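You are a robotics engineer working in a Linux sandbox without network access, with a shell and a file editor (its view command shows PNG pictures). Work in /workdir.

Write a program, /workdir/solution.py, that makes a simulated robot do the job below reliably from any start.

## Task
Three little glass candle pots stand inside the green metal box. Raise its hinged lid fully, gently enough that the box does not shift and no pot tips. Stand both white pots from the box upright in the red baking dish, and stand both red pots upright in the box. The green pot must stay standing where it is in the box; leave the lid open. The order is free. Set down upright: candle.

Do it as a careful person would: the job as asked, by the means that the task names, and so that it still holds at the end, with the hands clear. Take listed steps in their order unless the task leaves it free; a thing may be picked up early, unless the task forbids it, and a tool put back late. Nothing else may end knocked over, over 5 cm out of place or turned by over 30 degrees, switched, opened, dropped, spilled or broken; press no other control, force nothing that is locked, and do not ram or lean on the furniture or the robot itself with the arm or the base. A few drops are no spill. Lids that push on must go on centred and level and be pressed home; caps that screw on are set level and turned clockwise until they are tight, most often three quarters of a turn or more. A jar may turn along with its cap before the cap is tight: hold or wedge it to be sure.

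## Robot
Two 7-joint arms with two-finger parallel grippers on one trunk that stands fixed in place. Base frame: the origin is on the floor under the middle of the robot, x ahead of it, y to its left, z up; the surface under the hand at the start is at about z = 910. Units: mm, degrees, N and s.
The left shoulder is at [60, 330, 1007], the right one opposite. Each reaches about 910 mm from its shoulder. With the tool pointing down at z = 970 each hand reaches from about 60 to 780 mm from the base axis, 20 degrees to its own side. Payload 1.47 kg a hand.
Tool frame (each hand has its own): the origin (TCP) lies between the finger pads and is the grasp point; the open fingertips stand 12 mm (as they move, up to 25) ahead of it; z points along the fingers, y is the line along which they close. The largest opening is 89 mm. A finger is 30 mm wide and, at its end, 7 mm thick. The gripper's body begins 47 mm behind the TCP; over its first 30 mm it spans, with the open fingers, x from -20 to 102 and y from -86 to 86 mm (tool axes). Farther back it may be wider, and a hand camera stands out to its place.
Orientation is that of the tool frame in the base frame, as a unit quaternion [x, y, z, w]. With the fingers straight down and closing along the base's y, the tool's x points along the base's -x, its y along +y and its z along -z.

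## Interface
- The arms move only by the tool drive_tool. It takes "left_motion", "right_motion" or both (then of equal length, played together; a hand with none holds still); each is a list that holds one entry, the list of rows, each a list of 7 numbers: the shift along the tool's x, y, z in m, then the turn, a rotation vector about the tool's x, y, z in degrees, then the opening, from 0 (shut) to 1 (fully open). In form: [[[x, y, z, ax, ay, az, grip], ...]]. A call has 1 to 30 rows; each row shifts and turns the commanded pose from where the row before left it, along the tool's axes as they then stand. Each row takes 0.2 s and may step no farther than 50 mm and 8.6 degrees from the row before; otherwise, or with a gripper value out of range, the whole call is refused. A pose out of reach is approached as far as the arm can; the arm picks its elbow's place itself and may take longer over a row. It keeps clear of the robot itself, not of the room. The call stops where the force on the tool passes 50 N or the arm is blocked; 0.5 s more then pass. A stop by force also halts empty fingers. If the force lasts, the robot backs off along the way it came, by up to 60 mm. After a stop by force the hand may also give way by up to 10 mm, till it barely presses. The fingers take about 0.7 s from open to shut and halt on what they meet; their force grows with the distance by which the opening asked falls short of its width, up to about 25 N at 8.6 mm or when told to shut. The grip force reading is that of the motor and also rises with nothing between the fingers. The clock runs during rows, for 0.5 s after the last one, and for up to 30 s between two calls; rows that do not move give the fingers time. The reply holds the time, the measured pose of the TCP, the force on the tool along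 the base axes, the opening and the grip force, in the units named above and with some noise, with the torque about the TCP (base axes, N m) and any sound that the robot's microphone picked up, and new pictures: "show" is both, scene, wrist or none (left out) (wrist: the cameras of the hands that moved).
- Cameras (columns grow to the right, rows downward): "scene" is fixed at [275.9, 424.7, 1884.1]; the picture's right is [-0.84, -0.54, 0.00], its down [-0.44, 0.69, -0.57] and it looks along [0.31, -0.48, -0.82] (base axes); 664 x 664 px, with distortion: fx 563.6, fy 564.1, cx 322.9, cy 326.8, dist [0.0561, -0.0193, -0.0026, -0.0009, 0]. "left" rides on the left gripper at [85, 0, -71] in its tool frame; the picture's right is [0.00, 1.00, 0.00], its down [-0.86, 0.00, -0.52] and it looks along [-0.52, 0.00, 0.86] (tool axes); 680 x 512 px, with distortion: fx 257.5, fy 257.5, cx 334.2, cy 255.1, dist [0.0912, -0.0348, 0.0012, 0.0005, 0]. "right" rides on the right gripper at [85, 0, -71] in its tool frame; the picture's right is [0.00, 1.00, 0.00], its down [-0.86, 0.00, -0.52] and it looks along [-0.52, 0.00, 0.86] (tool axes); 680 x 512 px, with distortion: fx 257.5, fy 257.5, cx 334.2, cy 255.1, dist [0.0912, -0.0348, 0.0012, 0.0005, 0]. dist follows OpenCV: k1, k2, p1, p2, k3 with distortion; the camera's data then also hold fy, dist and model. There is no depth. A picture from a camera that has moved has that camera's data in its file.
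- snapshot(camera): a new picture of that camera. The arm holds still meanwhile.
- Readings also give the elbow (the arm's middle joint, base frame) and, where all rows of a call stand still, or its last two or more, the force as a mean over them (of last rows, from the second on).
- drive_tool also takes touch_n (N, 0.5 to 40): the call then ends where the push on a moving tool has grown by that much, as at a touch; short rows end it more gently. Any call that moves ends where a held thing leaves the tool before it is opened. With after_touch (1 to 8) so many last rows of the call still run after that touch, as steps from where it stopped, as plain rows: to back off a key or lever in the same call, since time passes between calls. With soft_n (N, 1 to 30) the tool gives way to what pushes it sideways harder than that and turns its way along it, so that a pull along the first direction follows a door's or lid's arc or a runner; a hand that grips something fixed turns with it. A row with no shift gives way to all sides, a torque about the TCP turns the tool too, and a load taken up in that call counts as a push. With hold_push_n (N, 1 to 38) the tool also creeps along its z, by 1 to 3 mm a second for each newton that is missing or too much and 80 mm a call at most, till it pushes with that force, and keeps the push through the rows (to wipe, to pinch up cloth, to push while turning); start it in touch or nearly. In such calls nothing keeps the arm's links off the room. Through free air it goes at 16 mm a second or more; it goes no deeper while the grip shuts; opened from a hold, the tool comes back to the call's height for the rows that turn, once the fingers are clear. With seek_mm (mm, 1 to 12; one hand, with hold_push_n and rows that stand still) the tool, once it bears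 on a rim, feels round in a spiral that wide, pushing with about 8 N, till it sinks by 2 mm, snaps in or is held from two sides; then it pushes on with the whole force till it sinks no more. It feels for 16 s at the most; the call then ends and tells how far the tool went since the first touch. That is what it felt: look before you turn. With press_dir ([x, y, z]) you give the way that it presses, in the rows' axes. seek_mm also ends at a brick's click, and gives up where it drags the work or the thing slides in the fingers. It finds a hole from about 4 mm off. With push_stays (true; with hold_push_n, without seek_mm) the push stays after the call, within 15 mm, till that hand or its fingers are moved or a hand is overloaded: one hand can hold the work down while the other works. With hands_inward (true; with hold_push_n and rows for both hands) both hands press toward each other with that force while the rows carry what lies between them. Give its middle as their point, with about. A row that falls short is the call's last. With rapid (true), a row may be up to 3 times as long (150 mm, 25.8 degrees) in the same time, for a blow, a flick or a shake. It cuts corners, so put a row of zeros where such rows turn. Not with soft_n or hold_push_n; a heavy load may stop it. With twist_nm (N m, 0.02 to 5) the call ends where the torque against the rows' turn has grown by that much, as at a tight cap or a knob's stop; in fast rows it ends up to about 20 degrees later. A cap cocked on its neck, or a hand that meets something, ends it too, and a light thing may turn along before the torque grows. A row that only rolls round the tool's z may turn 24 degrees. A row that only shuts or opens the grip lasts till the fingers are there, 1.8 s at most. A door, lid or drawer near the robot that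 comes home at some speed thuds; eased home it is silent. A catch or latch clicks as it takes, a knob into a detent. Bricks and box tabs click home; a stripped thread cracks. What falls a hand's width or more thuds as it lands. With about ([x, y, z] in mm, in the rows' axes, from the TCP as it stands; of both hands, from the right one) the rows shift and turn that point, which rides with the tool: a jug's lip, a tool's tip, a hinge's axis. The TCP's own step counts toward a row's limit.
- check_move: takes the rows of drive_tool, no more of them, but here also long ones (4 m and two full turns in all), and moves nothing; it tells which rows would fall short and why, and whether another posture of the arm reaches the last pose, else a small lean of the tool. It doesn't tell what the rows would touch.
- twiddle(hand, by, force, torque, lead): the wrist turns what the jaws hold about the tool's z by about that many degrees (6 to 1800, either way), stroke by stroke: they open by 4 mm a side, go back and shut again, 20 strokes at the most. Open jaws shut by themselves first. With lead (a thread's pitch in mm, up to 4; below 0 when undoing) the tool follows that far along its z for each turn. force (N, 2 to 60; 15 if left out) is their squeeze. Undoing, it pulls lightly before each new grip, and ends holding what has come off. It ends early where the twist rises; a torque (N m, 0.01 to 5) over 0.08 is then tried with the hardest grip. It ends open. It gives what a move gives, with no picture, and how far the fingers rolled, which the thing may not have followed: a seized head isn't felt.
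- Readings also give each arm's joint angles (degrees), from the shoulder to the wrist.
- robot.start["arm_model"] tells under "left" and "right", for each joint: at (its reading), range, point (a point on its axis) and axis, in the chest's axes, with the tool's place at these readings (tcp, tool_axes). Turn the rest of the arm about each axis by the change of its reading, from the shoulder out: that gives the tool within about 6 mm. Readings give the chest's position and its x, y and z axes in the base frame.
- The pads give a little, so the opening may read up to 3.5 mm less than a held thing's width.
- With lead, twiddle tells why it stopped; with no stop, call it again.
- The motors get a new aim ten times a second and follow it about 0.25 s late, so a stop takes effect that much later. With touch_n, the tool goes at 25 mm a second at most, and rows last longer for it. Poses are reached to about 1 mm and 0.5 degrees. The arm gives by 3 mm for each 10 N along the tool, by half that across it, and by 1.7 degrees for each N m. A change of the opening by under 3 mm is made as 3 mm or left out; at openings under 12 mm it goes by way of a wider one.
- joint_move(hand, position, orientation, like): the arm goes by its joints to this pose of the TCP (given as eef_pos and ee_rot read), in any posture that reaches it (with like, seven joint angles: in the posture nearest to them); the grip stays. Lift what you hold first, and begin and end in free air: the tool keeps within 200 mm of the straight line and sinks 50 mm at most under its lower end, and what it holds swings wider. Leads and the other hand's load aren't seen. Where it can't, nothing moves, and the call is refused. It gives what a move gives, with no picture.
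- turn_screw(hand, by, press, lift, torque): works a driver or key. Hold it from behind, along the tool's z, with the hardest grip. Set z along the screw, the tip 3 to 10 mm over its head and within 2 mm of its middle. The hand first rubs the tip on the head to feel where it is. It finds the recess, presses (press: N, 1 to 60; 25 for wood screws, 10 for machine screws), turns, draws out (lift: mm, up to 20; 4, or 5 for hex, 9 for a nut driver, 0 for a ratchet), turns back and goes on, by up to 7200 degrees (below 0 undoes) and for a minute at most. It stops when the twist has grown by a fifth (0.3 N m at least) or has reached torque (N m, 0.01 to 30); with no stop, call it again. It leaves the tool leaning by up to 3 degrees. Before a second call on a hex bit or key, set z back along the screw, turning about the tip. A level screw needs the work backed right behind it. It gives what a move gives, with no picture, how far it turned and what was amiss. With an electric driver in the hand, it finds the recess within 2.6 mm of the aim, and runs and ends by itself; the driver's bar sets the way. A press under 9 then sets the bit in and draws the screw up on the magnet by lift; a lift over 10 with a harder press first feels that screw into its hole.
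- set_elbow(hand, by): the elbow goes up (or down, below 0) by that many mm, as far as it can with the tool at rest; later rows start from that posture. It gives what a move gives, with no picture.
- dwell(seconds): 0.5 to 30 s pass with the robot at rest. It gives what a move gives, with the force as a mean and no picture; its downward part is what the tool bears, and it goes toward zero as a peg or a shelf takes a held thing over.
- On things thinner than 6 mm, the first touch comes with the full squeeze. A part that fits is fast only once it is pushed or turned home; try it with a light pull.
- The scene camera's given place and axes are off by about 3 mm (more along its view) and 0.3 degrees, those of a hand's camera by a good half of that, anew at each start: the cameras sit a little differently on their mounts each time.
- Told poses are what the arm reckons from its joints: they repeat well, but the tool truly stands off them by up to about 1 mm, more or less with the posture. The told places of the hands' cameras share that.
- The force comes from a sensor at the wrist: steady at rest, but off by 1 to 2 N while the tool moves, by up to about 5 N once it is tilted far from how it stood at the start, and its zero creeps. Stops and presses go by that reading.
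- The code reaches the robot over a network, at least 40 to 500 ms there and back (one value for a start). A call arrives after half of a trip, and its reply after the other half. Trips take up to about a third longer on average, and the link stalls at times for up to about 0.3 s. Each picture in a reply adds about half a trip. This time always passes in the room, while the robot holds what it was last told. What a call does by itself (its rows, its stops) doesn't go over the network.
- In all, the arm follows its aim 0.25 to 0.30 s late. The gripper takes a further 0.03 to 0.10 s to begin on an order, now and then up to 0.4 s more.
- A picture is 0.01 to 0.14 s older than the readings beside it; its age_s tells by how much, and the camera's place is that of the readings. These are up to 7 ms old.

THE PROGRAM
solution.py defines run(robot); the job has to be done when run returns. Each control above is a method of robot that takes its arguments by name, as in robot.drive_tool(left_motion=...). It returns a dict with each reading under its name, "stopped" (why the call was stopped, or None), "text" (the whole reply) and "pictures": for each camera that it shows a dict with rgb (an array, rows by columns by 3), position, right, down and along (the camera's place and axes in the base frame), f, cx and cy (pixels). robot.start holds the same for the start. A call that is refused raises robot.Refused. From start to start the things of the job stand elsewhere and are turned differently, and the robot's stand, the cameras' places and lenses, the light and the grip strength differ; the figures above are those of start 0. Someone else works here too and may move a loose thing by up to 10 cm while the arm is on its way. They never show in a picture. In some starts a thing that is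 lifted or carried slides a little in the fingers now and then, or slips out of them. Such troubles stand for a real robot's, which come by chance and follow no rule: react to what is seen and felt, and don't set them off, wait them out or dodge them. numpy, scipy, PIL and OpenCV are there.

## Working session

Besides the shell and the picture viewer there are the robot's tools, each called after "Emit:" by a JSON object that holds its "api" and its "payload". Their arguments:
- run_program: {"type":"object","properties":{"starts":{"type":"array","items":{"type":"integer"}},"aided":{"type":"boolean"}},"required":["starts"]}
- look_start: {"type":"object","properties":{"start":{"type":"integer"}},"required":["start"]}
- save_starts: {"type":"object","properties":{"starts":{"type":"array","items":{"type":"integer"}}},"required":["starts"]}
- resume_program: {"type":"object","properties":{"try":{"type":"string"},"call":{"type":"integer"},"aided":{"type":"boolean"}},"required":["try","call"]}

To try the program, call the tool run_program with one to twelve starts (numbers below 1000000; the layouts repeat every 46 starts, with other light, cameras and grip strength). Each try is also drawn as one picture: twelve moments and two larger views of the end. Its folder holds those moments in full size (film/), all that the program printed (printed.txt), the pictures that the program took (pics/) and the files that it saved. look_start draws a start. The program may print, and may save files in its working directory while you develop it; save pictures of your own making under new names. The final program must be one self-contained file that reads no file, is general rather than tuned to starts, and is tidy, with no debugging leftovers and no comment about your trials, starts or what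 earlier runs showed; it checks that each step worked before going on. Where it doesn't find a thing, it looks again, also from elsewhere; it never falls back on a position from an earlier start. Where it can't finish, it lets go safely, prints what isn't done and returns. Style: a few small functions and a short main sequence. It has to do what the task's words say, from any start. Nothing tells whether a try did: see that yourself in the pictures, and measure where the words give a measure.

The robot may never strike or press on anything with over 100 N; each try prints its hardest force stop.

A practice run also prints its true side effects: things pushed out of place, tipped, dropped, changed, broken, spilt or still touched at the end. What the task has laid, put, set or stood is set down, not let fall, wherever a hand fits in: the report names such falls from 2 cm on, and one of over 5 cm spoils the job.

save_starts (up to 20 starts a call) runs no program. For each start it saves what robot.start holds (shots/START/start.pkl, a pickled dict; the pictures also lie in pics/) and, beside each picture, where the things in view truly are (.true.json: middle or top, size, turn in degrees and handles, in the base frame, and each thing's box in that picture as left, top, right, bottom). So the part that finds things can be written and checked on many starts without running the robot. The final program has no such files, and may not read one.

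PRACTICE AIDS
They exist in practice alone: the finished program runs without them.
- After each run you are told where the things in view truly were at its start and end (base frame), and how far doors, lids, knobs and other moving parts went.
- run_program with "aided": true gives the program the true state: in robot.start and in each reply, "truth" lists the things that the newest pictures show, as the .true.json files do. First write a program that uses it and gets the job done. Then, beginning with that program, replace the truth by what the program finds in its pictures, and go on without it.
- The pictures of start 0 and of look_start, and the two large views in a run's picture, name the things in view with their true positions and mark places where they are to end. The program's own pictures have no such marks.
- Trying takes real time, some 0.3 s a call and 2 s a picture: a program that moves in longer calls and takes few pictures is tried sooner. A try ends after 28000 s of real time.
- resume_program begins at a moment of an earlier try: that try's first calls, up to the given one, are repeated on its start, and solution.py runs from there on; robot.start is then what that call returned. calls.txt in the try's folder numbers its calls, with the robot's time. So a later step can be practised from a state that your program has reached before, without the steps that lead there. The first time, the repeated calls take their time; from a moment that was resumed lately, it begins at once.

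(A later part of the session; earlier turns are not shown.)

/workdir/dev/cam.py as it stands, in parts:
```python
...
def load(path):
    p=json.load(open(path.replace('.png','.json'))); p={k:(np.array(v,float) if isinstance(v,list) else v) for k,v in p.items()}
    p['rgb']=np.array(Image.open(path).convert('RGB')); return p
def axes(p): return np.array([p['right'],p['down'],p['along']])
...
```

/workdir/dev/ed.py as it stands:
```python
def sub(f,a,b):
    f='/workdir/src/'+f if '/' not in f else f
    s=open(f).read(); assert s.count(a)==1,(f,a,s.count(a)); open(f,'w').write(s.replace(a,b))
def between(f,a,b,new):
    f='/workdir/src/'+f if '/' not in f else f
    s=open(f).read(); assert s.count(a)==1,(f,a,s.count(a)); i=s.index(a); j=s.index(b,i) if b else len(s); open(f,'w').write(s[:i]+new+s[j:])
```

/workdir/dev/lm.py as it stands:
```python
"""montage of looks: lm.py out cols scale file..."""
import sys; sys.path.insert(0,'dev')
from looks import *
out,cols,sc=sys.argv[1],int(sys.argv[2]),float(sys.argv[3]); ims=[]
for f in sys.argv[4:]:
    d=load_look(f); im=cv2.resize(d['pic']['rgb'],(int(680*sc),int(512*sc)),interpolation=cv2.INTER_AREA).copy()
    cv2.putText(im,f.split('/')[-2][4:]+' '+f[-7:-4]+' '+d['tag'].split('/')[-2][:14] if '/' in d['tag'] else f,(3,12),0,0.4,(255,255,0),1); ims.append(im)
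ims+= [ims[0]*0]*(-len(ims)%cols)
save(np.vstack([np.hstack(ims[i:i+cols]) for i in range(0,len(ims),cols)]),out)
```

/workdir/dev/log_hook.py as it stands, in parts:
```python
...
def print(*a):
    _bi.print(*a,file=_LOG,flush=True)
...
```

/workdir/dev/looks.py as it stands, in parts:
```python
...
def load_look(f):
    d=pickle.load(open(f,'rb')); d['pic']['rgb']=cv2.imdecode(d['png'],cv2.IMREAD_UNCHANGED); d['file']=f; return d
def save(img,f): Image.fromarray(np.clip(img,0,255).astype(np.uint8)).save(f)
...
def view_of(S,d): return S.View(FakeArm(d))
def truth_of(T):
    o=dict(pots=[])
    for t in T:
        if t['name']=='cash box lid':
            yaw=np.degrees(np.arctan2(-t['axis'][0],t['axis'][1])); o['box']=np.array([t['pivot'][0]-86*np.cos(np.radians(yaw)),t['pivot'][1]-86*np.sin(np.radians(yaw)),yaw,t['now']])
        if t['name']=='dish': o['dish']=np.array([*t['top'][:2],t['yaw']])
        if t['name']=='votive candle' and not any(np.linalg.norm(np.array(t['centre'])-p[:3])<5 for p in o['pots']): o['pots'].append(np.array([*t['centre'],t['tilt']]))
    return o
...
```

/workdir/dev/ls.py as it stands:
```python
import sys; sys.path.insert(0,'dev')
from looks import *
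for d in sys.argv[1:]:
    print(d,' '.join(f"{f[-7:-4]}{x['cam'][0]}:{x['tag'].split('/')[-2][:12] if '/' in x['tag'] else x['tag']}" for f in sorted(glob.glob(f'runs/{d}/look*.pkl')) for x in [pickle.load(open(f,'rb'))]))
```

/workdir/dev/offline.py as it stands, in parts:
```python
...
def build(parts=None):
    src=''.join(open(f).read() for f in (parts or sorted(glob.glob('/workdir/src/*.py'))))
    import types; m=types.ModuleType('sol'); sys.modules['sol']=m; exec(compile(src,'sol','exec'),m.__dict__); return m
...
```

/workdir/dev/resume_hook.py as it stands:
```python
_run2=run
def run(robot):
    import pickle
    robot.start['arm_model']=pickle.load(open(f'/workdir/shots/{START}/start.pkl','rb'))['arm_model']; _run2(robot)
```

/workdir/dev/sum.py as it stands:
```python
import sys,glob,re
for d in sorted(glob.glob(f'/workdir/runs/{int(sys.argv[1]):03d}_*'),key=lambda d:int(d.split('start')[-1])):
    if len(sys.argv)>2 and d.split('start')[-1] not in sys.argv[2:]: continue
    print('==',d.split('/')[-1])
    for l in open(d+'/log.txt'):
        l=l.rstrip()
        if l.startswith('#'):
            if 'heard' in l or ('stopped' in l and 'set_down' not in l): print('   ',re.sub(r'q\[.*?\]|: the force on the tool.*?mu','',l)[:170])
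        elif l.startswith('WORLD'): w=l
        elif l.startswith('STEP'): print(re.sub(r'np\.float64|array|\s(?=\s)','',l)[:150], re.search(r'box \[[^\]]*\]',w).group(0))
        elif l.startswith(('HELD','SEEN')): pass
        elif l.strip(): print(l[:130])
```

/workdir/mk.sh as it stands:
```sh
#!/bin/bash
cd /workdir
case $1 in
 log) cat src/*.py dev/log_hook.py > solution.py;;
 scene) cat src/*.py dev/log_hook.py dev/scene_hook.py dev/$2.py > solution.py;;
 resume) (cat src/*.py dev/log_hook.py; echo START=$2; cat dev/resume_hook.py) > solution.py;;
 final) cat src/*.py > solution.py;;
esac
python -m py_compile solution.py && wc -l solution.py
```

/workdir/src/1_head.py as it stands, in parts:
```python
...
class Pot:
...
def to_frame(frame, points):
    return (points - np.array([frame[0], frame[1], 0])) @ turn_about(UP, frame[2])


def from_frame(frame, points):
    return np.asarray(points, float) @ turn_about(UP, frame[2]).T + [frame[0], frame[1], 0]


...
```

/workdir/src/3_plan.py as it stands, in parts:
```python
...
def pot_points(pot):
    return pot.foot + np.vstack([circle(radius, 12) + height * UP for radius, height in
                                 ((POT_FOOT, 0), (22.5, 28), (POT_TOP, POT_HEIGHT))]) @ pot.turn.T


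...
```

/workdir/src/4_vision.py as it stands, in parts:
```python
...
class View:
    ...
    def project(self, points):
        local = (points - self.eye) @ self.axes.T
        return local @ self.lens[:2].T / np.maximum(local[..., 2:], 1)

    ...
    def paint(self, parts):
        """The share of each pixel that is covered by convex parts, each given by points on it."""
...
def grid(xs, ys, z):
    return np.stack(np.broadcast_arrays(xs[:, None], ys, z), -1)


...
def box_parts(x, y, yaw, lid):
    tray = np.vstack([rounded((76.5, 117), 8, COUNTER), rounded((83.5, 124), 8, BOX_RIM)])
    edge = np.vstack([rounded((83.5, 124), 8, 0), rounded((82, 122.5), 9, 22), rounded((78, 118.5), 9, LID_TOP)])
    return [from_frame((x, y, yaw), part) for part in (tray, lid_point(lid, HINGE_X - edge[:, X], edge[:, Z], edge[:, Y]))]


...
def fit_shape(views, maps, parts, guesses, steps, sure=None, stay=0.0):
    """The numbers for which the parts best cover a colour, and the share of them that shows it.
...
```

```bash
cd /workdir && python dev/sum.py 47 474 465 | cut -c1-170; python dev/ls.py 047_start474 | sed 's/[0-9]*[lr]:survey//g;s/  */ /g'; grep WORLD runs/047_start474/log.txt | cut -c1-300
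```

```text
== 047_start465
STEP shove_dish right [ 508. -443. 968.] 2s box [ 550.  -132.7   -1. ]
STEP raise_lid left (30,) (-58, -88, 52) (-6, 43, 52, 100) 21s box [ 549.9 -132.7   -0.9]
STEP carry right white[553. -56. 914.] (6, 19.0, 0.0) [79. 6.] dish 14s box [ 553.2 -133.1    0.3]
STEP carry right white[ 552. -206. 914.] (6, 19.0, 0.0) [64. 6.] dish 6s box [ 552.7 -132.9    0.2]
    #111 284s carry/set_down/travel r [ 540.  -227.5 1090.1] F[-0.1, 0.1, -0.2] g35.5/0  stopped in row 5 (right hand): the held thing left the tool; the comma {'heard': 
the right hand's move ended early: stopped in row 5 (right hand): the held thing left the tool; the commanded pose is now the meas
STEP carry right white[ 572. -209. 914.] (22, 5, 0.0) [63. 22.] dish 7s box [ 552.8 -133.2    0.3]
STEP carry left red[757. 288. 910.] (14, 19.0, 0.0) [-3. 14.] box 6s box [ 552.9 -132.9    0.3]
    #154 380s carry/rise/back_out l [ 735.4  289.1 1007.6] F[0.5, -0.9, 0.3] g35.5/0  stopped in row 8 (left hand): the held thing left the tool; the comman
the red pot slipped out of the fingers
STEP carry left red[760. 304. 910.] (14, 19.0, 0.0) [-2. 14.] box 5s box [ 552.8 -133.     0.2]
STEP carry right red[378. 182. 910.] (6, 19.0, 0.0) [58. 6.] box 6s box [ 552.8 -133.     0.2]
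Done.
END
== 047_start474
STEP raise_lid right (36,) (-58, -55, 52) (-26, 25, 34, 100) 29s box [751.4  50.4  -0.5]
STEP carry left white[784. 123. 914.] (40, 5, 0.0) [-56. 40.] dish 11s box [754.4  49.8  -0.5]
STEP carry right white[753. -26. 914.] (30, 5, 0.0) [64. 30.] dish 8s box [754.6  49.8  -0.4]
STEP carry left red[814. 391. 910.] (22, 5, 0.0) [ 5. 22.] box 6s box [754.3  49.7  -0.5]
STEP carry right red[606. 124. 910.] (30, 5, 0.0) [40. 30.] box 8s box [754.6  49.3  -0.2]
the box is not where it was
STEP set_down right box 0s box [754.6  49.5  -0.3]
the box is not where it was
STEP set_down right box 0s box [754.2  49.5  -0.3]
Done.
END
047_start474 003r:look_at_plac 006l:look_at_pot 007l:look_at_pot 008l:look_at_pot 009l:look_at_plac 010l:look_at_plac 013r:look_at_pot 014r:look_at_pot 015r:look_at_pot 016r:look_at_plac 017r:look_at_plac 020l:look_at_pot 021l:look_at_pot 022l:look_at_pot 023l:look_at_plac 024l:look_at_plac 027r:look_at_pot 028r:look_at_pot 029r:look_at_pot 030r:look_at_plac 031r:look_at_plac 034r:look_at_plac 035r:look_at_plac 038r:look_at_plac 039r:look_at_plac 
WORLD box [751.4  50.4  -0.5] lid 0.0 dish [ 696.3 -270.9   23. ] wall 970.0 [('red', [605.5, 124.0, 910.0], ''), ('red', [815.5, 391.0, 910.0], '')] []
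WORLD box [754.4  49.8  -0.5] lid 105.0 dish [ 696.3 -271.2   23. ] wall 970.0 [('red', [605.5, 124.0, 910.0], ''), ('red', [814.5, 391.0, 910.0], ''), ('white', [784.5, 123.0, 914.0], ''), ('white', [752.5, -26.5, 914.0], ''), ('green', [753.0, 48.5, 914.0], '')] []
WORLD box [754.6  49.8  -0.4] lid 105.0 dish [ 696.6 -271.2   23. ] wall 970.0 [('white', [648.0, -267.5, 915.0], ''), ('red', [605.5, 124.5, 910.0], ''), ('red', [815.0, 390.5, 910.0], ''), ('green', [753.0, 49.5, 914.0], ''), ('white', [753.0, -26.0, 914.0], '')] []
WORLD box [754.3  49.7  -0.5] lid 105.0 dish [ 696.5 -271.5   23.2] wall 970.0 [('white', [740.5, -254.5, 915.0], ''), ('white', [647.5, -267.5, 915.0], ''), ('red', [605.5, 124.0, 910.0], ''), ('red', [814.5, 391.0, 910.0], ''), ('green', [752.5, 48.5, 914.0], '')] []
WORLD box [754.6  49.3  -0.2] lid 105.0 dish [ 696.7 -271.2   22.8] wall 970.0 [('white', [740.5, -254.0, 915.0], ''), ('white', [648.5, -267.5, 915.0], ''), ('red', [605.5, 123.5, 910.0], ''), ('green', [753.0, 47.5, 914.0], ''), ('red', [754.5, 120.5, 914.0], '')] []
WORLD box [754.6  49.5  -0.3] lid 105.0 dish [ 696.8 -270.9   23.1] wall 972.0 [('white', [740.5, -254.0, 915.0], ''), ('white', [647.0, -267.5, 915.0], ''), ('red', [754.5, 121.0, 914.0], ''), ('green', [753.0, 48.0, 914.0], '')] []
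WORLD box [754.2  49.5  -0.3] lid 105.0 dish [ 696.8 -271.1   22.9] wall 972.0 [('white', [647.5, -267.0, 915.0], ''), ('white', [740.0, -254.0, 915.0], ''), ('red', [754.0, 121.0, 914.0], ''), ('green', [753.0, 47.5, 914.0], '')] []
```

```bash
cd /workdir && R=runs/047_start474; python dev/lm.py /tmp/m.png 3 0.55 $R/look030.pkl $R/look031.pkl $R/look035.pkl $R/look038.pkl $R/look039.pkl $R/look024.pkl; cat > dev/p13.py <<'E'
"""close looks at the box/dish: shift from truth and share"""
import sys; sys.path.insert(0,'dev')
from offline import *
from looks import *
from functools import partial
S=build(); np.set_printoptions(precision=1,suppress=True)
out=[]
for d in sorted(sum([glob.glob('runs/'+p) for p in sys.argv[1:]],[])):
    for f in sorted(glob.glob(d+'/look*.pkl')):
        x=pickle.load(open(f,'rb'))
        if 'look_at_place' not in x['tag'] or 'raise_lid' in x['tag']: continue
        x=load_look(f); T=truth_of(x['truth']); p=np.array(x['readings'][x['cam']+'_eef_pos'])
        if 'box' not in T or np.abs(p[:2]-T['box'][:2]).max()>124: continue
        v=view_of(S,x); b=T['box'][:3]+(3,0,0)
        a,share=S.fit_shape([v],[v.green],partial(S.box_parts,lid=105),[b],(10,10,4),stay=1000)
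        out.append((round(float(share),2),f[5:-4],(a-T['box'][:3]).round(1).tolist()))
out.sort(); print(len(out)); [print(o) for o in out[:12]]; print([o[0] for o in out[12::8]])
E
OMP_NUM_THREADS=1 python dev/p13.py '047_*' '046_*'
```

```text
84
(0.81, '047_start465/look051', [-0.9, -0.1, -0.3])
(0.83, '046_start33/look030', [2.4, -0.3, -0.5])
(0.83, '046_start34/look023', [0.9, -0.2, 1.0])
(0.84, '046_start39/look031', [-4.3, 1.4, 3.1])
(0.85, '046_start33/look023', [-1.8, 0.6, 0.5])
(0.85, '047_start470/look028', [4.1, -0.5, 0.9])
(0.86, '046_start33/look031', [3.1, 0.1, -0.6])
(0.86, '046_start35/look045', [1.2, 1.7, 1.0])
(0.86, '046_start36/look034', [3.8, -0.2, -0.0])
(0.86, '047_start469/look031', [1.6, -0.4, 0.9])
(0.86, '047_start470/look029', [4.0, -0.7, 0.7])
(0.86, '047_start480/look031', [0.4, 1.7, 0.7])
[0.87, 0.88, 0.89, 0.91, 0.92, 0.92, 0.94, 0.96, 0.97]
```

View /tmp/m.png

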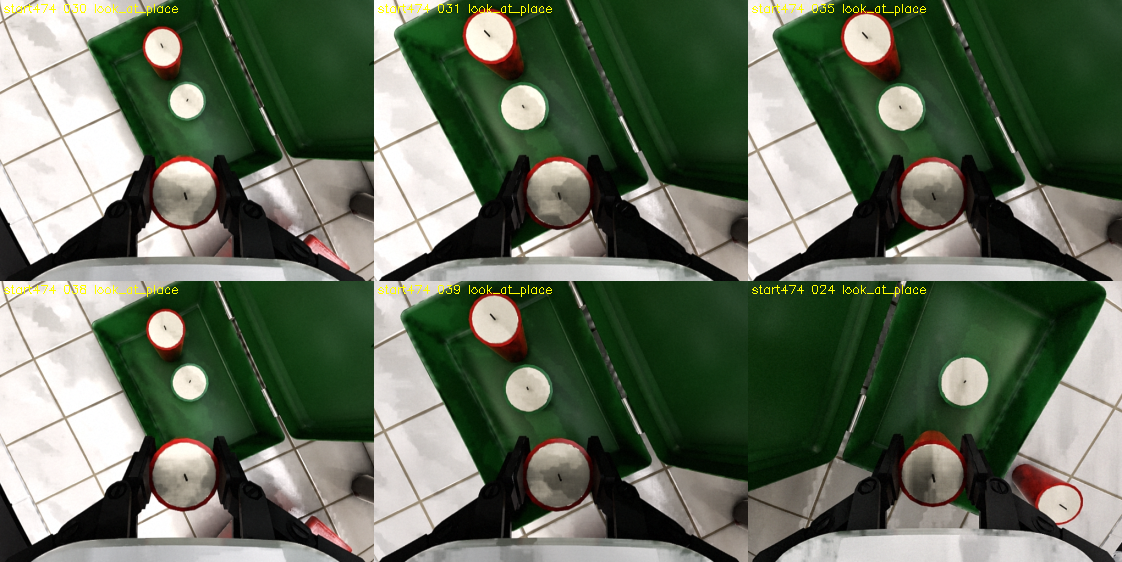

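```bash
cd /workdir && cat > dev/p13.py <<'E'
"""close looks at the box/dish: shift from truth and share, without and with the pots masked"""
import sys; sys.path.insert(0,'dev')
from offline import *
from looks import *
from functools import partial
S=build(); np.set_printoptions(precision=1,suppress=True)
out=[]
for d in sorted(sum([glob.glob('runs/'+p) for p in sys.argv[1:]],[])):
    for f in sorted(glob.glob(d+'/look*.pkl')):
        x=pickle.load(open(f,'rb'))
        if 'look_at_place' not in x['tag'] or 'raise_lid' in x['tag']: continue
        x=load_look(f); T=truth_of(x['truth']); p=np.array(x['readings'][x['cam']+'_eef_pos'])
        if 'box' not in T or np.abs(p[:2]-T['box'][:2]).max()>124: continue
        v=view_of(S,x); tb=T['box'][:3]; b=tb+(4,0,0); r=[]
        spot=S.from_frame(tb,(0,74*np.sign(p[1]-tb[1]),914))
        for k in range(2):
            a,share=S.fit_shape([v],[v.green],partial(S.box_parts,lid=105),[b],(10,10,4),stay=1000)
            r+=[round(float(share),2),(S.from_frame(a,S.to_frame(tb,spot))-spot)[:2].round(1)]
            v.clear*=1-v.paint([S.pot_points(S.Pot('',np.array([*q[:2],q[2]-27]))) for q in T['pots'] if q[2]<950])
        out.append((f[5:-4],*r))
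for k in (2,4):
    e=np.array([o[k] for o in out]); print('mean',e.mean(0),'sd',e.std(0),'share',min(o[k-1] for o in out))
    for o in sorted(out,key=lambda o:-np.linalg.norm(o[k]))[:6]: print(o)
E
OMP_NUM_THREADS=1 python dev/p13.py '047_*' '046_*' '045_*'; grep -n "look_at_place\|set_down" runs/047_start474/log.txt | tail -14 | cut -c1-110
```

```text
mean [ 1.1 -0.1] sd [1.7 2.4] share 0.8
('047_start474/look039', 0.89, array([ 3. , 11.8]), 0.97, array([ 3. , 11.8]))
('047_start474/look031', 0.89, array([ 2.9, 10.7]), 0.98, array([ 2.9, 10.7]))
('047_start474/look035', 0.89, array([ 3.1, 10.6]), 0.97, array([ 3.1, 10.6]))
('046_start38/look023', 0.97, array([-2.2,  4.7]), 0.97, array([-2.2,  4.7]))
('047_start470/look028', 0.85, array([ 5.1, -0.4]), 0.85, array([ 5.1, -0.4]))
('047_start470/look029', 0.86, array([ 4.9, -0.7]), 0.86, array([ 4.9, -0.7]))
mean [ 1.1 -0.1] sd [1.7 2.4] share 0.8
('047_start474/look039', 0.89, array([ 3. , 11.8]), 0.97, array([ 3. , 11.8]))
('047_start474/look031', 0.89, array([ 2.9, 10.7]), 0.98, array([ 2.9, 10.7]))
('047_start474/look035', 0.89, array([ 3.1, 10.6]), 0.97, array([ 3.1, 10.6]))
('046_start38/look023', 0.97, array([-2.2,  4.7]), 0.97, array([-2.2,  4.7]))
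('047_start470/look028', 0.85, array([ 5.1, -0.4]), 0.85, array([ 5.1, -0.4]))
('047_start470/look029', 0.86, array([ 4.9, -0.7]), 0.86, array([ 4.9, -0.7]))
142:#151 397s carry/set_down/rise/back_out r [ 705.   -25.  1054.1] F[0.0, -0.1, -1.4] g49.1/27 q[  8  33  18 
148:STEP set_down right box 0s
149:#157 413s set_down/travel r [ 707.6  -24.5 1055.6] F[-0.4, -0.1, -1.2] g48.8/27 q[ 34  35 -23  66  38  64 
150:#158 414s set_down r [ 707.5  -24.1 1054.8] F[-0.2, 0.1, -1.3] g48.8/27 q[ 34  35 -23  66  38  64 -58]    
151:#160 418s set_down r [ 748.8  -24.4 1010.1] F[-0.1, 0.1, -1.3] g48.8/27 q[ 29  46 -20  54  40  65 -59]    
152:#162 421s set_down/rise/back_out r [ 703.3  -24.1 1054.2] F[-0.4, 0.4, -1.7] g48.8/27 q[ 34  33 -22  67  3
156:STEP set_down right box 0s
157:#166 434s set_down/travel r [ 706.5  -23.5 1055.4] F[0.0, 0.1, -1.5] g48.8/27 q[ 35  35 -24  66  39  64 -5
158:#167 435s set_down r [ 706.4  -23.7 1055. ] F[0.0, 0.5, -1.5] g48.8/27 q[ 35  35 -24  66  39  65 -59]    
159:#169 439s set_down r [ 747.9  -23.8 1010.8] F[-0.1, 0.2, -1.5] g48.8/28 q[ 29  46 -22  54  41  65 -60]    
160:#171 444s set_down/lower r [748.7 -22.5 975.1] F[0.3, -0.2, -1.1] g48.8/27 q[ 30  46 -21  59  42  60 -62] 
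161:#172 447s set_down/lower r [748.4 -22.7 965.5] F[-0.1, 0.7, 0.2] g48.8/27 q[ 30  46 -20  61  42  59 -63] s
162:#173 449s set_down/lower r [748.3 -22.5 965.5] F[-0.1, 0.2, -0.3] g60.9/0 q[ 30  46 -20  60  42  59 -63]  
163:#174 452s set_down/rise/back_out r [ 705.7  -24.  1053.9] F[0.1, 0.1, -0.4] g60.9/0 q[ 33  34 -22  66  37 
```

```bash
cd /workdir && cat > dev/p14.py <<'E'
import sys; sys.path.insert(0,'dev')
from offline import *
from looks import *
from functools import partial
S=build(); ims=[]
for f in sys.argv[1:]:
    x=load_look(f); T=truth_of(x['truth']); v=view_of(S,x); tb=T['box'][:3]
    a,share=S.fit_shape([v],[v.green],partial(S.box_parts,lid=105),[tb+(4,0,0)],(10,10,4),stay=1000); print(tb,a,share)
    im=np.clip(v.rgb,0,255).astype(np.uint8).copy(); g=np.dstack([v.green*v.clear*200+40*v.clear]*3).astype(np.uint8).copy()
    for b,c in ((tb,(255,255,0)),(a,(255,0,255))):
        for part in S.box_parts(*b,105):
            for I in (im,g): cv2.polylines(I,[cv2.convexHull(np.int32(np.clip(v.project(part),-3000,3000)))],True,c,1)
    ims.append(np.hstack([im,g]))
save(np.vstack(ims),'/tmp/m.png')
E
OMP_NUM_THREADS=1 python dev/p14.py runs/047_start474/look031.pkl
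```

```text
[ 7.49004300e+02  5.08599570e+01 -5.72938698e-01] [7.50635854e+02 6.15786872e+01 3.84314924e-01] 0.8888089154060808
```

View /tmp/m.png

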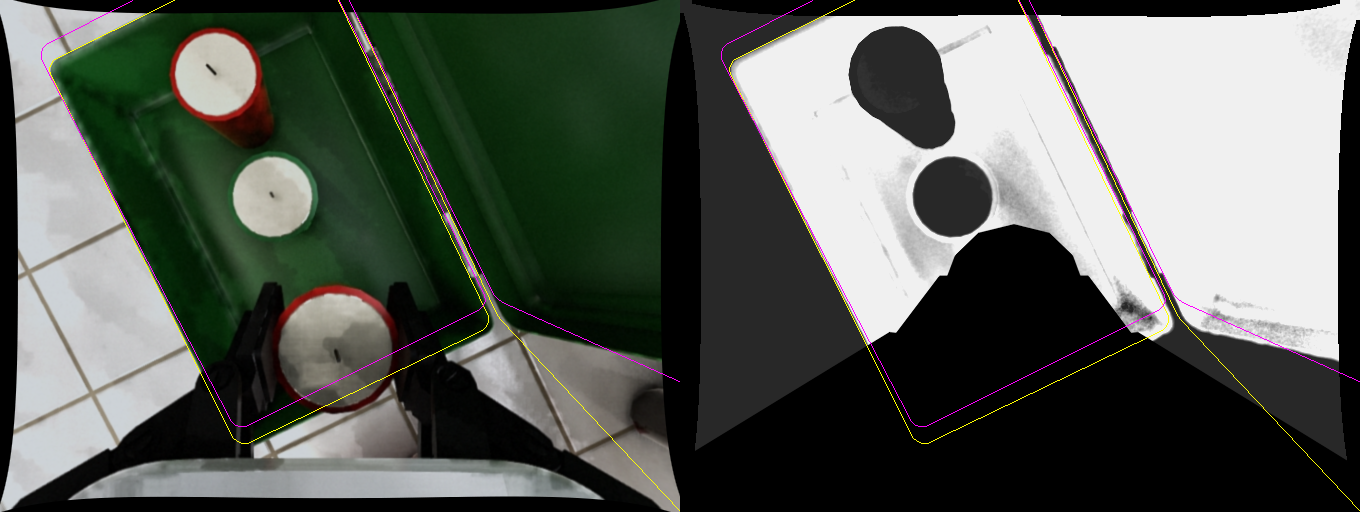

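```bash
cd /workdir && python - <<'E'
import sys; sys.path.insert(0,'dev')
from ed import *
between('4_vision.py','    def paint(self, parts):','def grid(','''    def ahead(self, points):
        """Points that span what lies in front of the camera of the convex part that the given points span."""
        depth = (points - self.eye) @ self.axes[2] - 15
        i, j = np.nonzero((depth[:, None] > 0) & (depth < 0))
        cuts = points[i] + (points[j] - points[i]) * (depth[i] / (depth[i] - depth[j]))[:, None]
        return np.vstack([points[depth >= 0], cuts])

    def paint(self, parts):
        """The share of each pixel that is covered by convex parts, each given by points on it."""
        mask = np.zeros(self.shape, np.uint8)
        for points in filter(len, map(self.ahead, parts)):
            cv2.fillConvexPoly(mask, cv2.convexHull(np.int32(16 * self.project(points))), 255, cv2.LINE_AA, 4)
        return mask * np.float32(1 / 255)


''')
E
time OMP_NUM_THREADS=1 python dev/p13.py '047_*' '046_*' '045_*' | head -7
```

```text
mean [ 0.9 -0.4] sd [1.6 1.3] share 0.9
('047_start470/look028', 0.99, array([ 4.7, -1.1]), 0.99, array([ 4.7, -1.1]))
('047_start470/look029', 0.98, array([ 4.7, -1. ]), 0.98, array([ 4.7, -1. ]))
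('047_start470/look035', 0.93, array([ 4.3, -0. ]), 0.99, array([ 4.3, -0. ]))
('047_start470/look036', 0.92, array([ 4.1, -0. ]), 0.99, array([ 4.1, -0. ]))
('046_start33/look031', 0.99, array([3.7, 0.3]), 0.99, array([3.7, 0.3]))
('047_start464/look024', 0.93, array([2.1, 3. ]), 0.99, array([2.1, 3. ]))
real	0m20.268s
user	0m19.970s
sys	0m0.576s
```

```bash
cd /workdir && ./mk.sh log
```

```text
1333 solution.py
```

Emit:
{"api": "run_program", "payload": {"starts": [927,931,933,934,935,936,937,939,941,944,950,955], "aided": true}}

```text
start 927: the program ran to its end; ended at 465 s after 191 calls; force stops 0; side effects: none; picture: runs/048_start927/film.png
truly, at the start (base frame, mm): cash box lid middle [583.0, 50.0, 986.0], turned to -0.0 degrees (shut 0.0, open 105.0); dish top [407.0, -212.0, 915.0], turned 175.0 degrees; votive candle middle [747.0, 438.0, 937.0], turned -131.0 degrees; votive candle middle [391.0, 222.0, 937.0], turned -116.0 degrees; baking dish middle [407.0, -212.0, 939.0], turned 175.0 degrees; cash box middle [585.0, 50.0, 936.0], turned -90.0 degrees
truly, at the end (base frame, mm): cash box lid middle [716.0, 51.0, 1044.0], turned to 105.0 degrees (shut 0.0, open 105.0); votive candle middle [453.0, -219.0, 942.0], turned 17.0 degrees; dish top [407.0, -212.0, 915.0], turned 175.0 degrees; votive candle middle [362.0, -210.0, 942.0], turned 4.0 degrees; votive candle middle [588.0, -25.0, 941.0], turned 145.0 degrees; cash box top [586.0, 50.0, 914.0], turned -89.0 degrees; votive candle middle [589.0, 123.0, 941.0], turned -161.0 degrees; votive candle middle [586.0, 50.0, 941.0], turned 1.0 degrees; baking dish middle [407.0, -212.0, 939.0], turned 175.0 degrees; kettle lid middle [657.0, 715.0, 1061.0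], turned -160.0 degrees; sponge middle [735.0, -540.0, 925.0]
truly, parts that move: cash box lid turns from 0 (shut) to 105 (open) degrees: -0 at the start, -0 to 105 on the way, 105 at the end; blind vane six turns from 0 (shut) to 70 (open) degrees: 0 at the start, 0 to 0 on the way, 0 at the end; blind vane five turns from 0 (shut) to 70 (open) degrees: 0 at the start, 0 to 0 on the way, 0 at the end; blind vane seven turns from 0 (shut) to 70 (open) degrees: 0 at the start, 0 to 0 on the way, 0 at the end; blind vane four turns from 0 (shut) to 70 (open) degrees: 0 at the start, 0 to 0 on the way, 0 at the end; blind vane eight turns from 0 (shut) to 70 (open) degrees: 0 at the start, 0 to 0 on the way, 0 at the end
{'Done.': 1}

start 931: the program ran to its end; ended at 656 s after 230 calls; force stops 0; side effects: none; picture: runs/048_start931/film.png
truly, at the start (base frame, mm): cash box lid middle [648.0, 53.0, 986.0], turned to -0.0 degrees (shut 0.0, open 105.0); dish top [605.0, -332.0, 915.0], turned -150.0 degrees; votive candle middle [783.0, 157.0, 937.0], turned 106.0 degrees; votive candle middle [423.0, 274.0, 937.0], turned -55.0 degrees
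truly, at the end (base frame, mm): cash box lid middle [781.0, 53.0, 1044.0], turned to 105.0 degrees (shut 0.0, open 105.0); votive candle middle [643.0, -311.0, 942.0], turned -76.0 degrees; dish top [605.0, -332.0, 915.0], turned -150.0 degrees; votive candle middle [566.0, -355.0, 942.0], turned -70.0 degrees; votive candle middle [651.0, 126.0, 941.0], turned -96.0 degrees; cash box top [651.0, 53.0, 914.0], turned -90.0 degrees; votive candle middle [654.0, -19.0, 941.0], turned -46.0 degrees; votive candle middle [651.0, 53.0, 941.0], turned 0.0 degrees; baking dish middle [605.0, -332.0, 939.0], turned -150.0 degrees; kettle lid middle [757.0, 615.0, 1061.0], turned -160.0 degrees
truly, parts that move: cash box lid turns from 0 (shut) to 105 (open) degrees: -0 at the start, -0 to 105 on the way, 105 at the end; blind vane two turns from 0 (shut) to 70 (open) degrees: 0 at the start, 0 to 0 on the way, 0 at the end; blind vane three turns from 0 (shut) to 70 (open) degrees: 0 at the start, 0 to 0 on the way, 0 at the end; blind vane one turns from 0 (shut) to 70 (open) degrees: 0 at the start, 0 to 0 on the way, 0 at the end; blind vane four turns from 0 (shut) to 70 (open) degrees: 0 at the start, 0 to 0 on the way, 0 at the end
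{'the red pot is not where it was': 1, 'the red pot slipped out of the fingers': 1, 'Done.': 1}

start 933: the program ran to its end; ended at 410 s after 150 calls; force stops 0; side effects: none; picture: runs/048_start933/film.png
truly, at the start (base frame, mm): cash box lid middle [598.0, 18.0, 986.0], turned to -0.0 degrees (shut 0.0, open 105.0); dish top [555.0, -353.0, 915.0], turned 0.0 degrees; votive candle middle [656.0, 310.0, 937.0], turned -125.0 degrees; votive candle middle [386.0, 294.0, 937.0], turned 6.0 degrees
truly, at the end (base frame, mm): cash box lid middle [731.0, 19.0, 1044.0], turned to 105.0 degrees (shut 0.0, open 105.0); votive candle middle [598.0, -354.0, 942.0], turned -69.0 degrees; dish top [555.0, -353.0, 915.0], turned -1.0 degrees; votive candle middle [510.0, -353.0, 942.0], turned -69.0 degrees; votive candle middle [601.0, -57.0, 941.0], turned 176.0 degrees; cash box top [601.0, 18.0, 914.0], turned -90.0 degrees; votive candle middle [602.0, 89.0, 941.0], turned -52.0 degrees; votive candle middle [601.0, 18.0, 941.0], turned 0.0 degrees; baking dish middle [555.0, -353.0, 939.0], turned -1.0 degrees; kettle lid middle [707.0, 615.0, 1061.0], turned -160.0 degrees; stove kettle middle [720.0, 620.0, 1038.0], turned -160.0 degrees
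truly, parts that move: cash box lid turns from 0 (shut) to 105 (open) degrees: -0 at the start, -0 to 105 on the way, 105 at the end; blind vane five turns from 0 (shut) to 70 (open) degrees: 0 at the start, 0 to 0 on the way, 0 at the end; blind vane six turns from 0 (shut) to 70 (open) degrees: 0 at the start, 0 to 0 on the way, 0 at the end; blind vane four turns from 0 (shut) to 70 (open) degrees: 0 at the start, 0 to 0 on the way, 0 at the end; blind vane seven turns from 0 (shut) to 70 (open) degrees: 0 at the start, 0 to 0 on the way, 0 at the end; blind vane three turns from 0 (shut) to 70 (open) degrees: 0 at the start, 0 to 0 on the way, 0 at the end
{'Done.': 1}

start 934: the program ran to its end; ended at 498 s after 175 calls; force stops 0; side effects: none; picture: runs/048_start934/film.png
truly, at the start (base frame, mm): cash box lid middle [746.0, 50.0, 986.0], turned to -0.0 degrees (shut 0.0, open 105.0); dish top [696.0, -270.0, 915.0], turned -157.0 degrees; votive candle middle [809.0, 392.0, 937.0], turned -105.0 degrees; votive candle middle [602.0, 125.0, 937.0], turned -70.0 degrees
truly, at the end (base frame, mm): cash box lid middle [879.0, 50.0, 1044.0], turned to 105.0 degrees (shut 0.0, open 105.0); votive candle middle [642.0, -267.0, 942.0], turned 2.0 degrees; dish top [696.0, -270.0, 915.0], turned -157.0 degrees; votive candle middle [736.0, -254.0, 942.0], turned -57.0 degrees; votive candle middle [748.0, 123.0, 941.0], turned -177.0 degrees; cash box top [749.0, 50.0, 914.0], turned -90.0 degrees; votive candle middle [751.0, -24.0, 941.0], turned -47.0 degrees; votive candle middle [749.0, 50.0, 941.0], turned 0.0 degrees; baking dish middle [696.0, -270.0, 939.0], turned -157.0 degrees
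truly, parts that move: cash box lid turns from 0 (shut) to 105 (open) degrees: -0 at the start, -0 to 105 on the way, 105 at the end; blind vane four turns from 0 (shut) to 70 (open) degrees: 0 at the start, 0 to 0 on the way, 0 at the end; blind vane three turns from 0 (shut) to 70 (open) degrees: 0 at the start, 0 to 0 on the way, 0 at the end; blind vane five turns from 0 (shut) to 70 (open) degrees: 0 at the start, 0 to 0 on the way, 0 at the end; blind vane two turns from 0 (shut) to 70 (open) degrees: 0 at the start, 0 to 0 on the way, 0 at the end; blind vane six turns from 0 (shut) to 70 (open) degrees: 0 at the start, 0 to 0 on the way, 0 at the end; blind vane one turns from 0 (shut) to 70 (open) degrees: 0 at the start, 0 to 0 on the way, 0 at the end; blind vane seven turns from 0 (shut) to 70 (open) degrees: 0 at the start, 0 to 0 on the way, 0 at the end
{"the right hand's move ended early: stopped in row 8 (right hand): the force on the tool ch": 1, 'Done.': 1}

start 935: the program ran to its end; ended at 386 s after 164 calls; force stops 0; side effects: none; picture: runs/048_start935/film.png
truly, at the start (base frame, mm): cash box lid middle [598.0, 80.0, 986.0], turned to -0.0 degrees (shut 0.0, open 105.0); dish top [472.0, -198.0, 915.0], turned 176.0 degrees; votive candle middle [787.0, 268.0, 937.0], turned -72.0 degrees; votive candle middle [664.0, 260.0, 937.0], turned -123.0 degrees; baking dish middle [472.0, -198.0, 939.0], turned 176.0 degrees
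truly, at the end (base frame, mm): cash box lid middle [731.0, 81.0, 1044.0], turned to 105.0 degrees (shut 0.0, open 105.0); votive candle middle [432.0, -197.0, 942.0], turned 12.0 degrees; dish top [472.0, -198.0, 915.0], turned 176.0 degrees; votive candle middle [513.0, -200.0, 942.0], turned -10.0 degrees; votive candle middle [599.0, 5.0, 941.0], turned -98.0 degrees; cash box top [601.0, 79.0, 914.0], turned -90.0 degrees; votive candle middle [598.0, 147.0, 941.0], turned -104.0 degrees; votive candle middle [601.0, 79.0, 941.0], turned 0.0 degrees; baking dish middle [472.0, -198.0, 939.0], turned 176.0 degrees
truly, parts that move: cash box lid turns from 0 (shut) to 105 (open) degrees: -0 at the start, -0 to 105 on the way, 105 at the end; pull-out bread board slides from 0 (shut) to 300 (open) mm: 0 at the start, 0 to 0 on the way, 0 at the end; utensil drawer slides from 0 (shut) to 390 (open) mm: 0 at the start, 0 to 0 on the way, 0 at the end; blind vane five turns from 0 (shut) to 70 (open) degrees: 0 at the start, 0 to 0 on the way, 0 at the end; blind vane four turns from 0 (shut) to 70 (open) degrees: 0 at the start, 0 to 0 on the way, 0 at the end; blind vane six turns from 0 (shut) to 70 (open) degrees: 0 at the start, 0 to 0 on the way, 0 at the end; blind vane three turns from 0 (shut) to 70 (open) degrees: 0 at the start, 0 to 0 on the way, 0 at the end; blind vane seven turns from 0 (shut) to 70 (open) degrees: 0 at the start, 0 to 0 on the way, 0 at the end
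{'Done.': 1}

start 936: the program ran to its end; ended at 373 s after 160 calls; force stops 0; side effects: none; picture: runs/048_start936/film.png
truly, at the start (base frame, mm): cash box lid middle [648.0, 167.0, 986.0], turned to -0.0 degrees (shut 0.0, open 105.0); dish top [591.0, -161.0, 915.0], turned 39.0 degrees; votive candle middle [535.0, 387.0, 937.0], turned 73.0 degrees; votive candle middle [440.0, 382.0, 937.0], turned -66.0 degrees; baking dish middle [591.0, -161.0, 939.0], turned 39.0 degrees
truly, at the end (base frame, mm): cash box lid middle [781.0, 167.0, 1044.0], turned to 105.0 degrees (shut 0.0, open 105.0); votive candle middle [626.0, -130.0, 942.0], turned 29.0 degrees; dish top [591.0, -161.0, 915.0], turned 39.0 degrees; votive candle middle [557.0, -185.0, 942.0], turned 26.0 degrees; votive candle middle [654.0, 93.0, 941.0], turned -7.0 degrees; cash box top [651.0, 167.0, 914.0], turned -90.0 degrees; votive candle middle [654.0, 240.0, 941.0], turned -143.0 degrees; votive candle middle [651.0, 167.0, 941.0], turned 0.0 degrees; baking dish middle [591.0, -161.0, 939.0], turned 39.0 degrees; cash box middle [651.0, 167.0, 936.0], turned -90.0 degrees
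truly, parts that move: cash box lid turns from 0 (shut) to 105 (open) degrees: -0 at the start, -0 to 105 on the way, 105 at the end; pull-out bread board slides from 0 (shut) to 300 (open) mm: 0 at the start, 0 to 0 on the way, 0 at the end; utensil drawer slides from 0 (shut) to 390 (open) mm: 0 at the start, 0 to 0 on the way, 0 at the end; blind vane two turns from 0 (shut) to 70 (open) degrees: 0 at the start, 0 to 0 on the way, 0 at the end; blind vane one turns from 0 (shut) to 70 (open) degrees: 0 at the start, 0 to 0 on the way, 0 at the end; blind vane three turns from 0 (shut) to 70 (open) degrees: 0 at the start, 0 to 0 on the way, 0 at the end
{'Done.': 1}

start 937: the program ran to its end; ended at 468 s after 191 calls; force stops 0; side effects: none; picture: runs/048_start937/film.png
truly, at the start (base frame, mm): cash box lid middle [653.0, 0.0, 986.0], turned to -0.0 degrees (shut 0.0, open 105.0); dish top [444.0, -242.0, 915.0], turned -85.0 degrees; votive candle middle [454.0, 300.0, 937.0], turned -153.0 degrees; votive candle middle [507.0, 145.0, 937.0], turned 120.0 degrees; baking dish middle [444.0, -242.0, 939.0], turned -85.0 degrees
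truly, at the end (base frame, mm): cash box lid middle [787.0, 0.0, 1044.0], turned to 105.0 degrees (shut 0.0, open 105.0); votive candle middle [450.0, -287.0, 942.0], turned -67.0 degrees; dish top [444.0, -242.0, 915.0], turned -85.0 degrees; votive candle middle [442.0, -196.0, 942.0], turned -43.0 degrees; votive candle middle [658.0, -76.0, 941.0], turned 137.0 degrees; cash box top [657.0, -1.0, 914.0], turned -89.0 degrees; votive candle middle [657.0, 72.0, 941.0], turned 62.0 degrees; votive candle middle [657.0, -1.0, 941.0], turned 1.0 degrees; baking dish middle [444.0, -242.0, 939.0], turned -85.0 degrees; kettle lid middle [707.0, 665.0, 1061.0], turned -160.0 degrees
truly, parts that move: cash box lid turns from 0 (shut) to 105 (open) degrees: -0 at the start, -0 to 105 on the way, 105 at the end; blind vane six turns from 0 (shut) to 70 (open) degrees: 0 at the start, 0 to 0 on the way, 0 at the end; blind vane five turns from 0 (shut) to 70 (open) degrees: 0 at the start, 0 to 0 on the way, 0 at the end; blind vane seven turns from 0 (shut) to 70 (open) degrees: 0 at the start, 0 to 0 on the way, 0 at the end; blind vane four turns from 0 (shut) to 70 (open) degrees: 0 at the start, 0 to 0 on the way, 0 at the end; blind vane eight turns from 0 (shut) to 70 (open) degrees: 0 at the start, 0 to 0 on the way, 0 at the end
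{'the red pot is not where it was': 1, 'Done.': 1}

start 939: the program ran to its end; ended at 390 s after 166 calls; force stops 0; side effects: none; picture: runs/048_start939/film.png
truly, at the start (base frame, mm): cash box lid middle [548.0, 51.0, 986.0], turned to -0.0 degrees (shut 0.0, open 105.0); dish top [521.0, -385.0, 915.0], turned 169.0 degrees; votive candle middle [807.0, 320.0, 937.0], turned 41.0 degrees; votive candle middle [359.0, 164.0, 937.0], turned 23.0 degrees
truly, at the end (base frame, mm): cash box lid middle [681.0, 51.0, 1044.0], turned to 105.0 degrees (shut 0.0, open 105.0); votive candle middle [562.0, -391.0, 942.0], turned -70.0 degrees; dish top [521.0, -385.0, 915.0], turned 169.0 degrees; votive candle middle [475.0, -375.0, 942.0], turned -78.0 degrees; votive candle middle [551.0, 126.0, 941.0], turned 20.0 degrees; cash box top [551.0, 51.0, 914.0], turned -90.0 degrees; votive candle middle [551.0, -24.0, 941.0], turned -15.0 degrees; votive candle middle [551.0, 51.0, 941.0], turned 0.0 degrees; baking dish middle [521.0, -385.0, 939.0], turned 169.0 degrees; kettle lid middle [657.0, 615.0, 1061.0], turned -160.0 degrees; stove kettle middle [670.0, 620.0, 1038.0], turned -160.0 degrees; pepper shaker middle [740.0, -219.0, 948.0], turned 0.0 degrees
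truly, parts that move: cash box lid turns from 0 (shut) to 105 (open) degrees: -0 at the start, -0 to 105 on the way, 105 at the end; pull-out bread board slides from 0 (shut) to 300 (open) mm: 0 at the start, 0 to 0 on the way, 0 at the end; utensil drawer slides from 0 (shut) to 390 (open) mm: 0 at the start, 0 to 0 on the way, 0 at the end; blind vane three turns from 0 (shut) to 70 (open) degrees: 0 at the start, 0 to 0 on the way, 0 at the end; blind vane two turns from 0 (shut) to 70 (open) degrees: 0 at the start, 0 to 0 on the way, 0 at the end; blind vane four turns from 0 (shut) to 70 (open) degrees: 0 at the start, 0 to 0 on the way, 0 at the end
{'Done.': 1}

start 941: the program ran to its end; ended at 388 s after 157 calls; force stops 0; side effects: none; picture: runs/048_start941/film.png
truly, at the start (base frame, mm): cash box lid middle [507.0, 0.0, 986.0], turned to -0.0 degrees (shut 0.0, open 105.0); dish top [473.0, -246.0, 915.0], turned 3.0 degrees; votive candle middle [655.0, 317.0, 937.0], turned 138.0 degrees; votive candle middle [449.0, 196.0, 937.0], turned 152.0 degrees; cash box middle [509.0, 0.0, 936.0], turned -90.0 degrees; baking dish middle [473.0, -246.0, 939.0], turned 3.0 degrees
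truly, at the end (base frame, mm): cash box lid middle [640.0, 0.0, 1044.0], turned to 105.0 degrees (shut 0.0, open 105.0); votive candle middle [520.0, -245.0, 942.0], turned -67.0 degrees; dish top [473.0, -246.0, 915.0], turned 3.0 degrees; votive candle middle [427.0, -250.0, 942.0], turned 15.0 degrees; votive candle middle [509.0, -74.0, 941.0], turned 65.0 degrees; cash box top [510.0, 0.0, 914.0], turned -90.0 degrees; votive candle middle [509.0, 74.0, 941.0], turned 171.0 degrees; votive candle middle [510.0, 0.0, 941.0], turned 0.0 degrees; baking dish middle [473.0, -246.0, 939.0], turned 3.0 degrees; pepper shaker middle [699.0, -270.0, 948.0], turned 0.0 degrees; kettle lid middle [707.0, 665.0, 1061.0], turned -160.0 degrees
truly, parts that move: cash box lid turns from 0 (shut) to 105 (open) degrees: -0 at the start, -0 to 105 on the way, 105 at the end
{'Done.': 1}

start 944: the program ran to its end; ended at 543 s after 195 calls; force stops 0; side effects: none; picture: runs/048_start944/film.png
truly, at the start (base frame, mm): cash box lid middle [564.0, 0.0, 986.0], turned to -0.0 degrees (shut 0.0, open 105.0); dish top [473.0, -286.0, 915.0], turned 165.0 degrees; votive candle middle [778.0, 161.0, 937.0], turned 10.0 degrees; votive candle middle [414.0, 12.0, 937.0], turned 30.0 degrees; cash box middle [566.0, 0.0, 936.0], turned -90.0 degrees; baking dish middle [473.0, -286.0, 939.0], turned 165.0 degrees
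truly, at the end (base frame, mm): cash box lid middle [697.0, 1.0, 1044.0], turned to 105.0 degrees (shut 0.0, open 105.0); votive candle middle [428.0, -274.0, 942.0], turned -59.0 degrees; dish top [473.0, -286.0, 915.0], turned 165.0 degrees; votive candle middle [514.0, -297.0, 942.0], turned -52.0 degrees; votive candle middle [569.0, -76.0, 941.0], turned -42.0 degrees; cash box top [567.0, 0.0, 914.0], turned -90.0 degrees; votive candle middle [565.0, 72.0, 941.0], turned 58.0 degrees; votive candle middle [567.0, 0.0, 941.0], turned 0.0 degrees; baking dish middle [473.0, -286.0, 939.0], turned 165.0 degrees; kettle lid middle [707.0, 665.0, 1061.0], turned -160.0 degrees; pepper shaker middle [756.0, -270.0, 948.0], turned 0.0 degrees
truly, parts that move: cash box lid turns from 0 (shut) to 105 (open) degrees: -0 at the start, -0 to 105 on the way, 105 at the end; pull-out bread board slides from 0 (shut) to 300 (open) mm: 0 at the start, 0 to 0 on the way, 0 at the end; utensil drawer slides from 0 (shut) to 390 (open) mm: 0 at the start, 0 to 0 on the way, 0 at the end; blind vane six turns from 0 (shut) to 70 (open) degrees: 0 at the start, 0 to 0 on the way, 0 at the end; blind vane five turns from 0 (shut) to 70 (open) degrees: 0 at the start, 0 to 0 on the way, 0 at the end
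{'Done.': 1}

start 950: the program ran to its end; ended at 459 s after 192 calls; force stops 0; side effects: none; picture: runs/048_start950/film.png
truly, at the start (base frame, mm): cash box lid middle [548.0, -32.0, 986.0], turned to -0.0 degrees (shut 0.0, open 105.0); dish top [492.0, -370.0, 915.0], turned 115.0 degrees; votive candle middle [699.0, 106.0, 937.0], turned 157.0 degrees; votive candle middle [336.0, 202.0, 937.0], turned -159.0 degrees; baking dish middle [492.0, -370.0, 939.0], turned 115.0 degrees; cash box middle [550.0, -32.0, 936.0], turned -90.0 degrees
truly, at the end (base frame, mm): cash box lid middle [681.0, -31.0, 1044.0], turned to 105.0 degrees (shut 0.0, open 105.0); votive candle middle [474.0, -333.0, 942.0], turned -81.0 degrees; dish top [492.0, -370.0, 915.0], turned 115.0 degrees; votive candle middle [509.0, -409.0, 942.0], turned -87.0 degrees; votive candle middle [554.0, -105.0, 941.0], turned 98.0 degrees; cash box top [551.0, -32.0, 914.0], turned -89.0 degrees; votive candle middle [547.0, 40.0, 941.0], turned -154.0 degrees; votive candle middle [551.0, -32.0, 941.0], turned 1.0 degrees; baking dish middle [492.0, -370.0, 939.0], turned 115.0 degrees; kettle lid middle [657.0, 515.0, 1061.0], turned -160.0 degrees; stove kettle middle [670.0, 520.0, 1038.0], turned -160.0 degrees; pepper shaker middle [740.0, -302.0, 948.0], turned 0.0 degrees
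truly, parts that move: cash box lid turns from 0 (shut) to 105 (open) degrees: -0 at the start, -0 to 105 on the way, 105 at the end; blind vane four turns from 0 (shut) to 70 (open) degrees: 0 at the start, 0 to 0 on the way, 0 at the end; blind vane five turns from 0 (shut) to 70 (open) degrees: 0 at the start, 0 to 0 on the way, 0 at the end; blind vane three turns from 0 (shut) to 70 (open) degrees: 0 at the start, 0 to 0 on the way, 0 at the end; blind vane six turns from 0 (shut) to 70 (open) degrees: 0 at the start, 0 to 0 on the way, 0 at the end
{'Done.': 1}

start 955: the program ran to its end; ended at 469 s after 191 calls; force stops 0; side effects: none; picture: runs/048_start955/film.png
truly, at the start (base frame, mm): cash box lid middle [648.0, -74.0, 986.0], turned to -0.0 degrees (shut 0.0, open 105.0); dish top [603.0, -320.0, 915.0], turned -176.0 degrees; votive candle middle [911.0, 193.0, 937.0], turned -108.0 degrees; votive candle middle [429.0, 220.0, 937.0], turned 43.0 degrees; baking dish middle [603.0, -320.0, 939.0], turned -176.0 degrees; cash box middle [650.0, -74.0, 936.0], turned -90.0 degrees
truly, at the end (base frame, mm): cash box lid middle [781.0, -73.0, 1044.0], turned to 105.0 degrees (shut 0.0, open 105.0); votive candle middle [558.0, -323.0, 942.0], turned -79.0 degrees; dish top [603.0, -320.0, 915.0], turned -176.0 degrees; votive candle middle [651.0, -317.0, 942.0], turned -60.0 degrees; votive candle middle [651.0, -148.0, 941.0], turned -155.0 degrees; cash box top [651.0, -73.0, 914.0], turned -90.0 degrees; votive candle middle [652.0, 1.0, 941.0], turned 56.0 degrees; votive candle middle [651.0, -73.0, 941.0], turned 0.0 degrees; baking dish middle [603.0, -320.0, 939.0], turned -176.0 degrees
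truly, parts that move: cash box lid turns from 0 (shut) to 105 (open) degrees: -0 at the start, -0 to 105 on the way, 105 at the end; blind vane seven turns from 0 (shut) to 70 (open) degrees: 0 at the start, 0 to 0 on the way, 0 at the end; blind vane six turns from 0 (shut) to 70 (open) degrees: 0 at the start, 0 to 0 on the way, 0 at the end; blind vane eight turns from 0 (shut) to 70 (open) degrees: 0 at the start, 0 to 0 on the way, 0 at the end; blind vane five turns from 0 (shut) to 70 (open) degrees: 0 at the start, 0 to 0 on the way, 0 at the end; blind vane nine turns from 0 (shut) to 70 (open) degrees: 0 at the start, 0 to 0 on the way, 0 at the end
{'Done.': 1}
```

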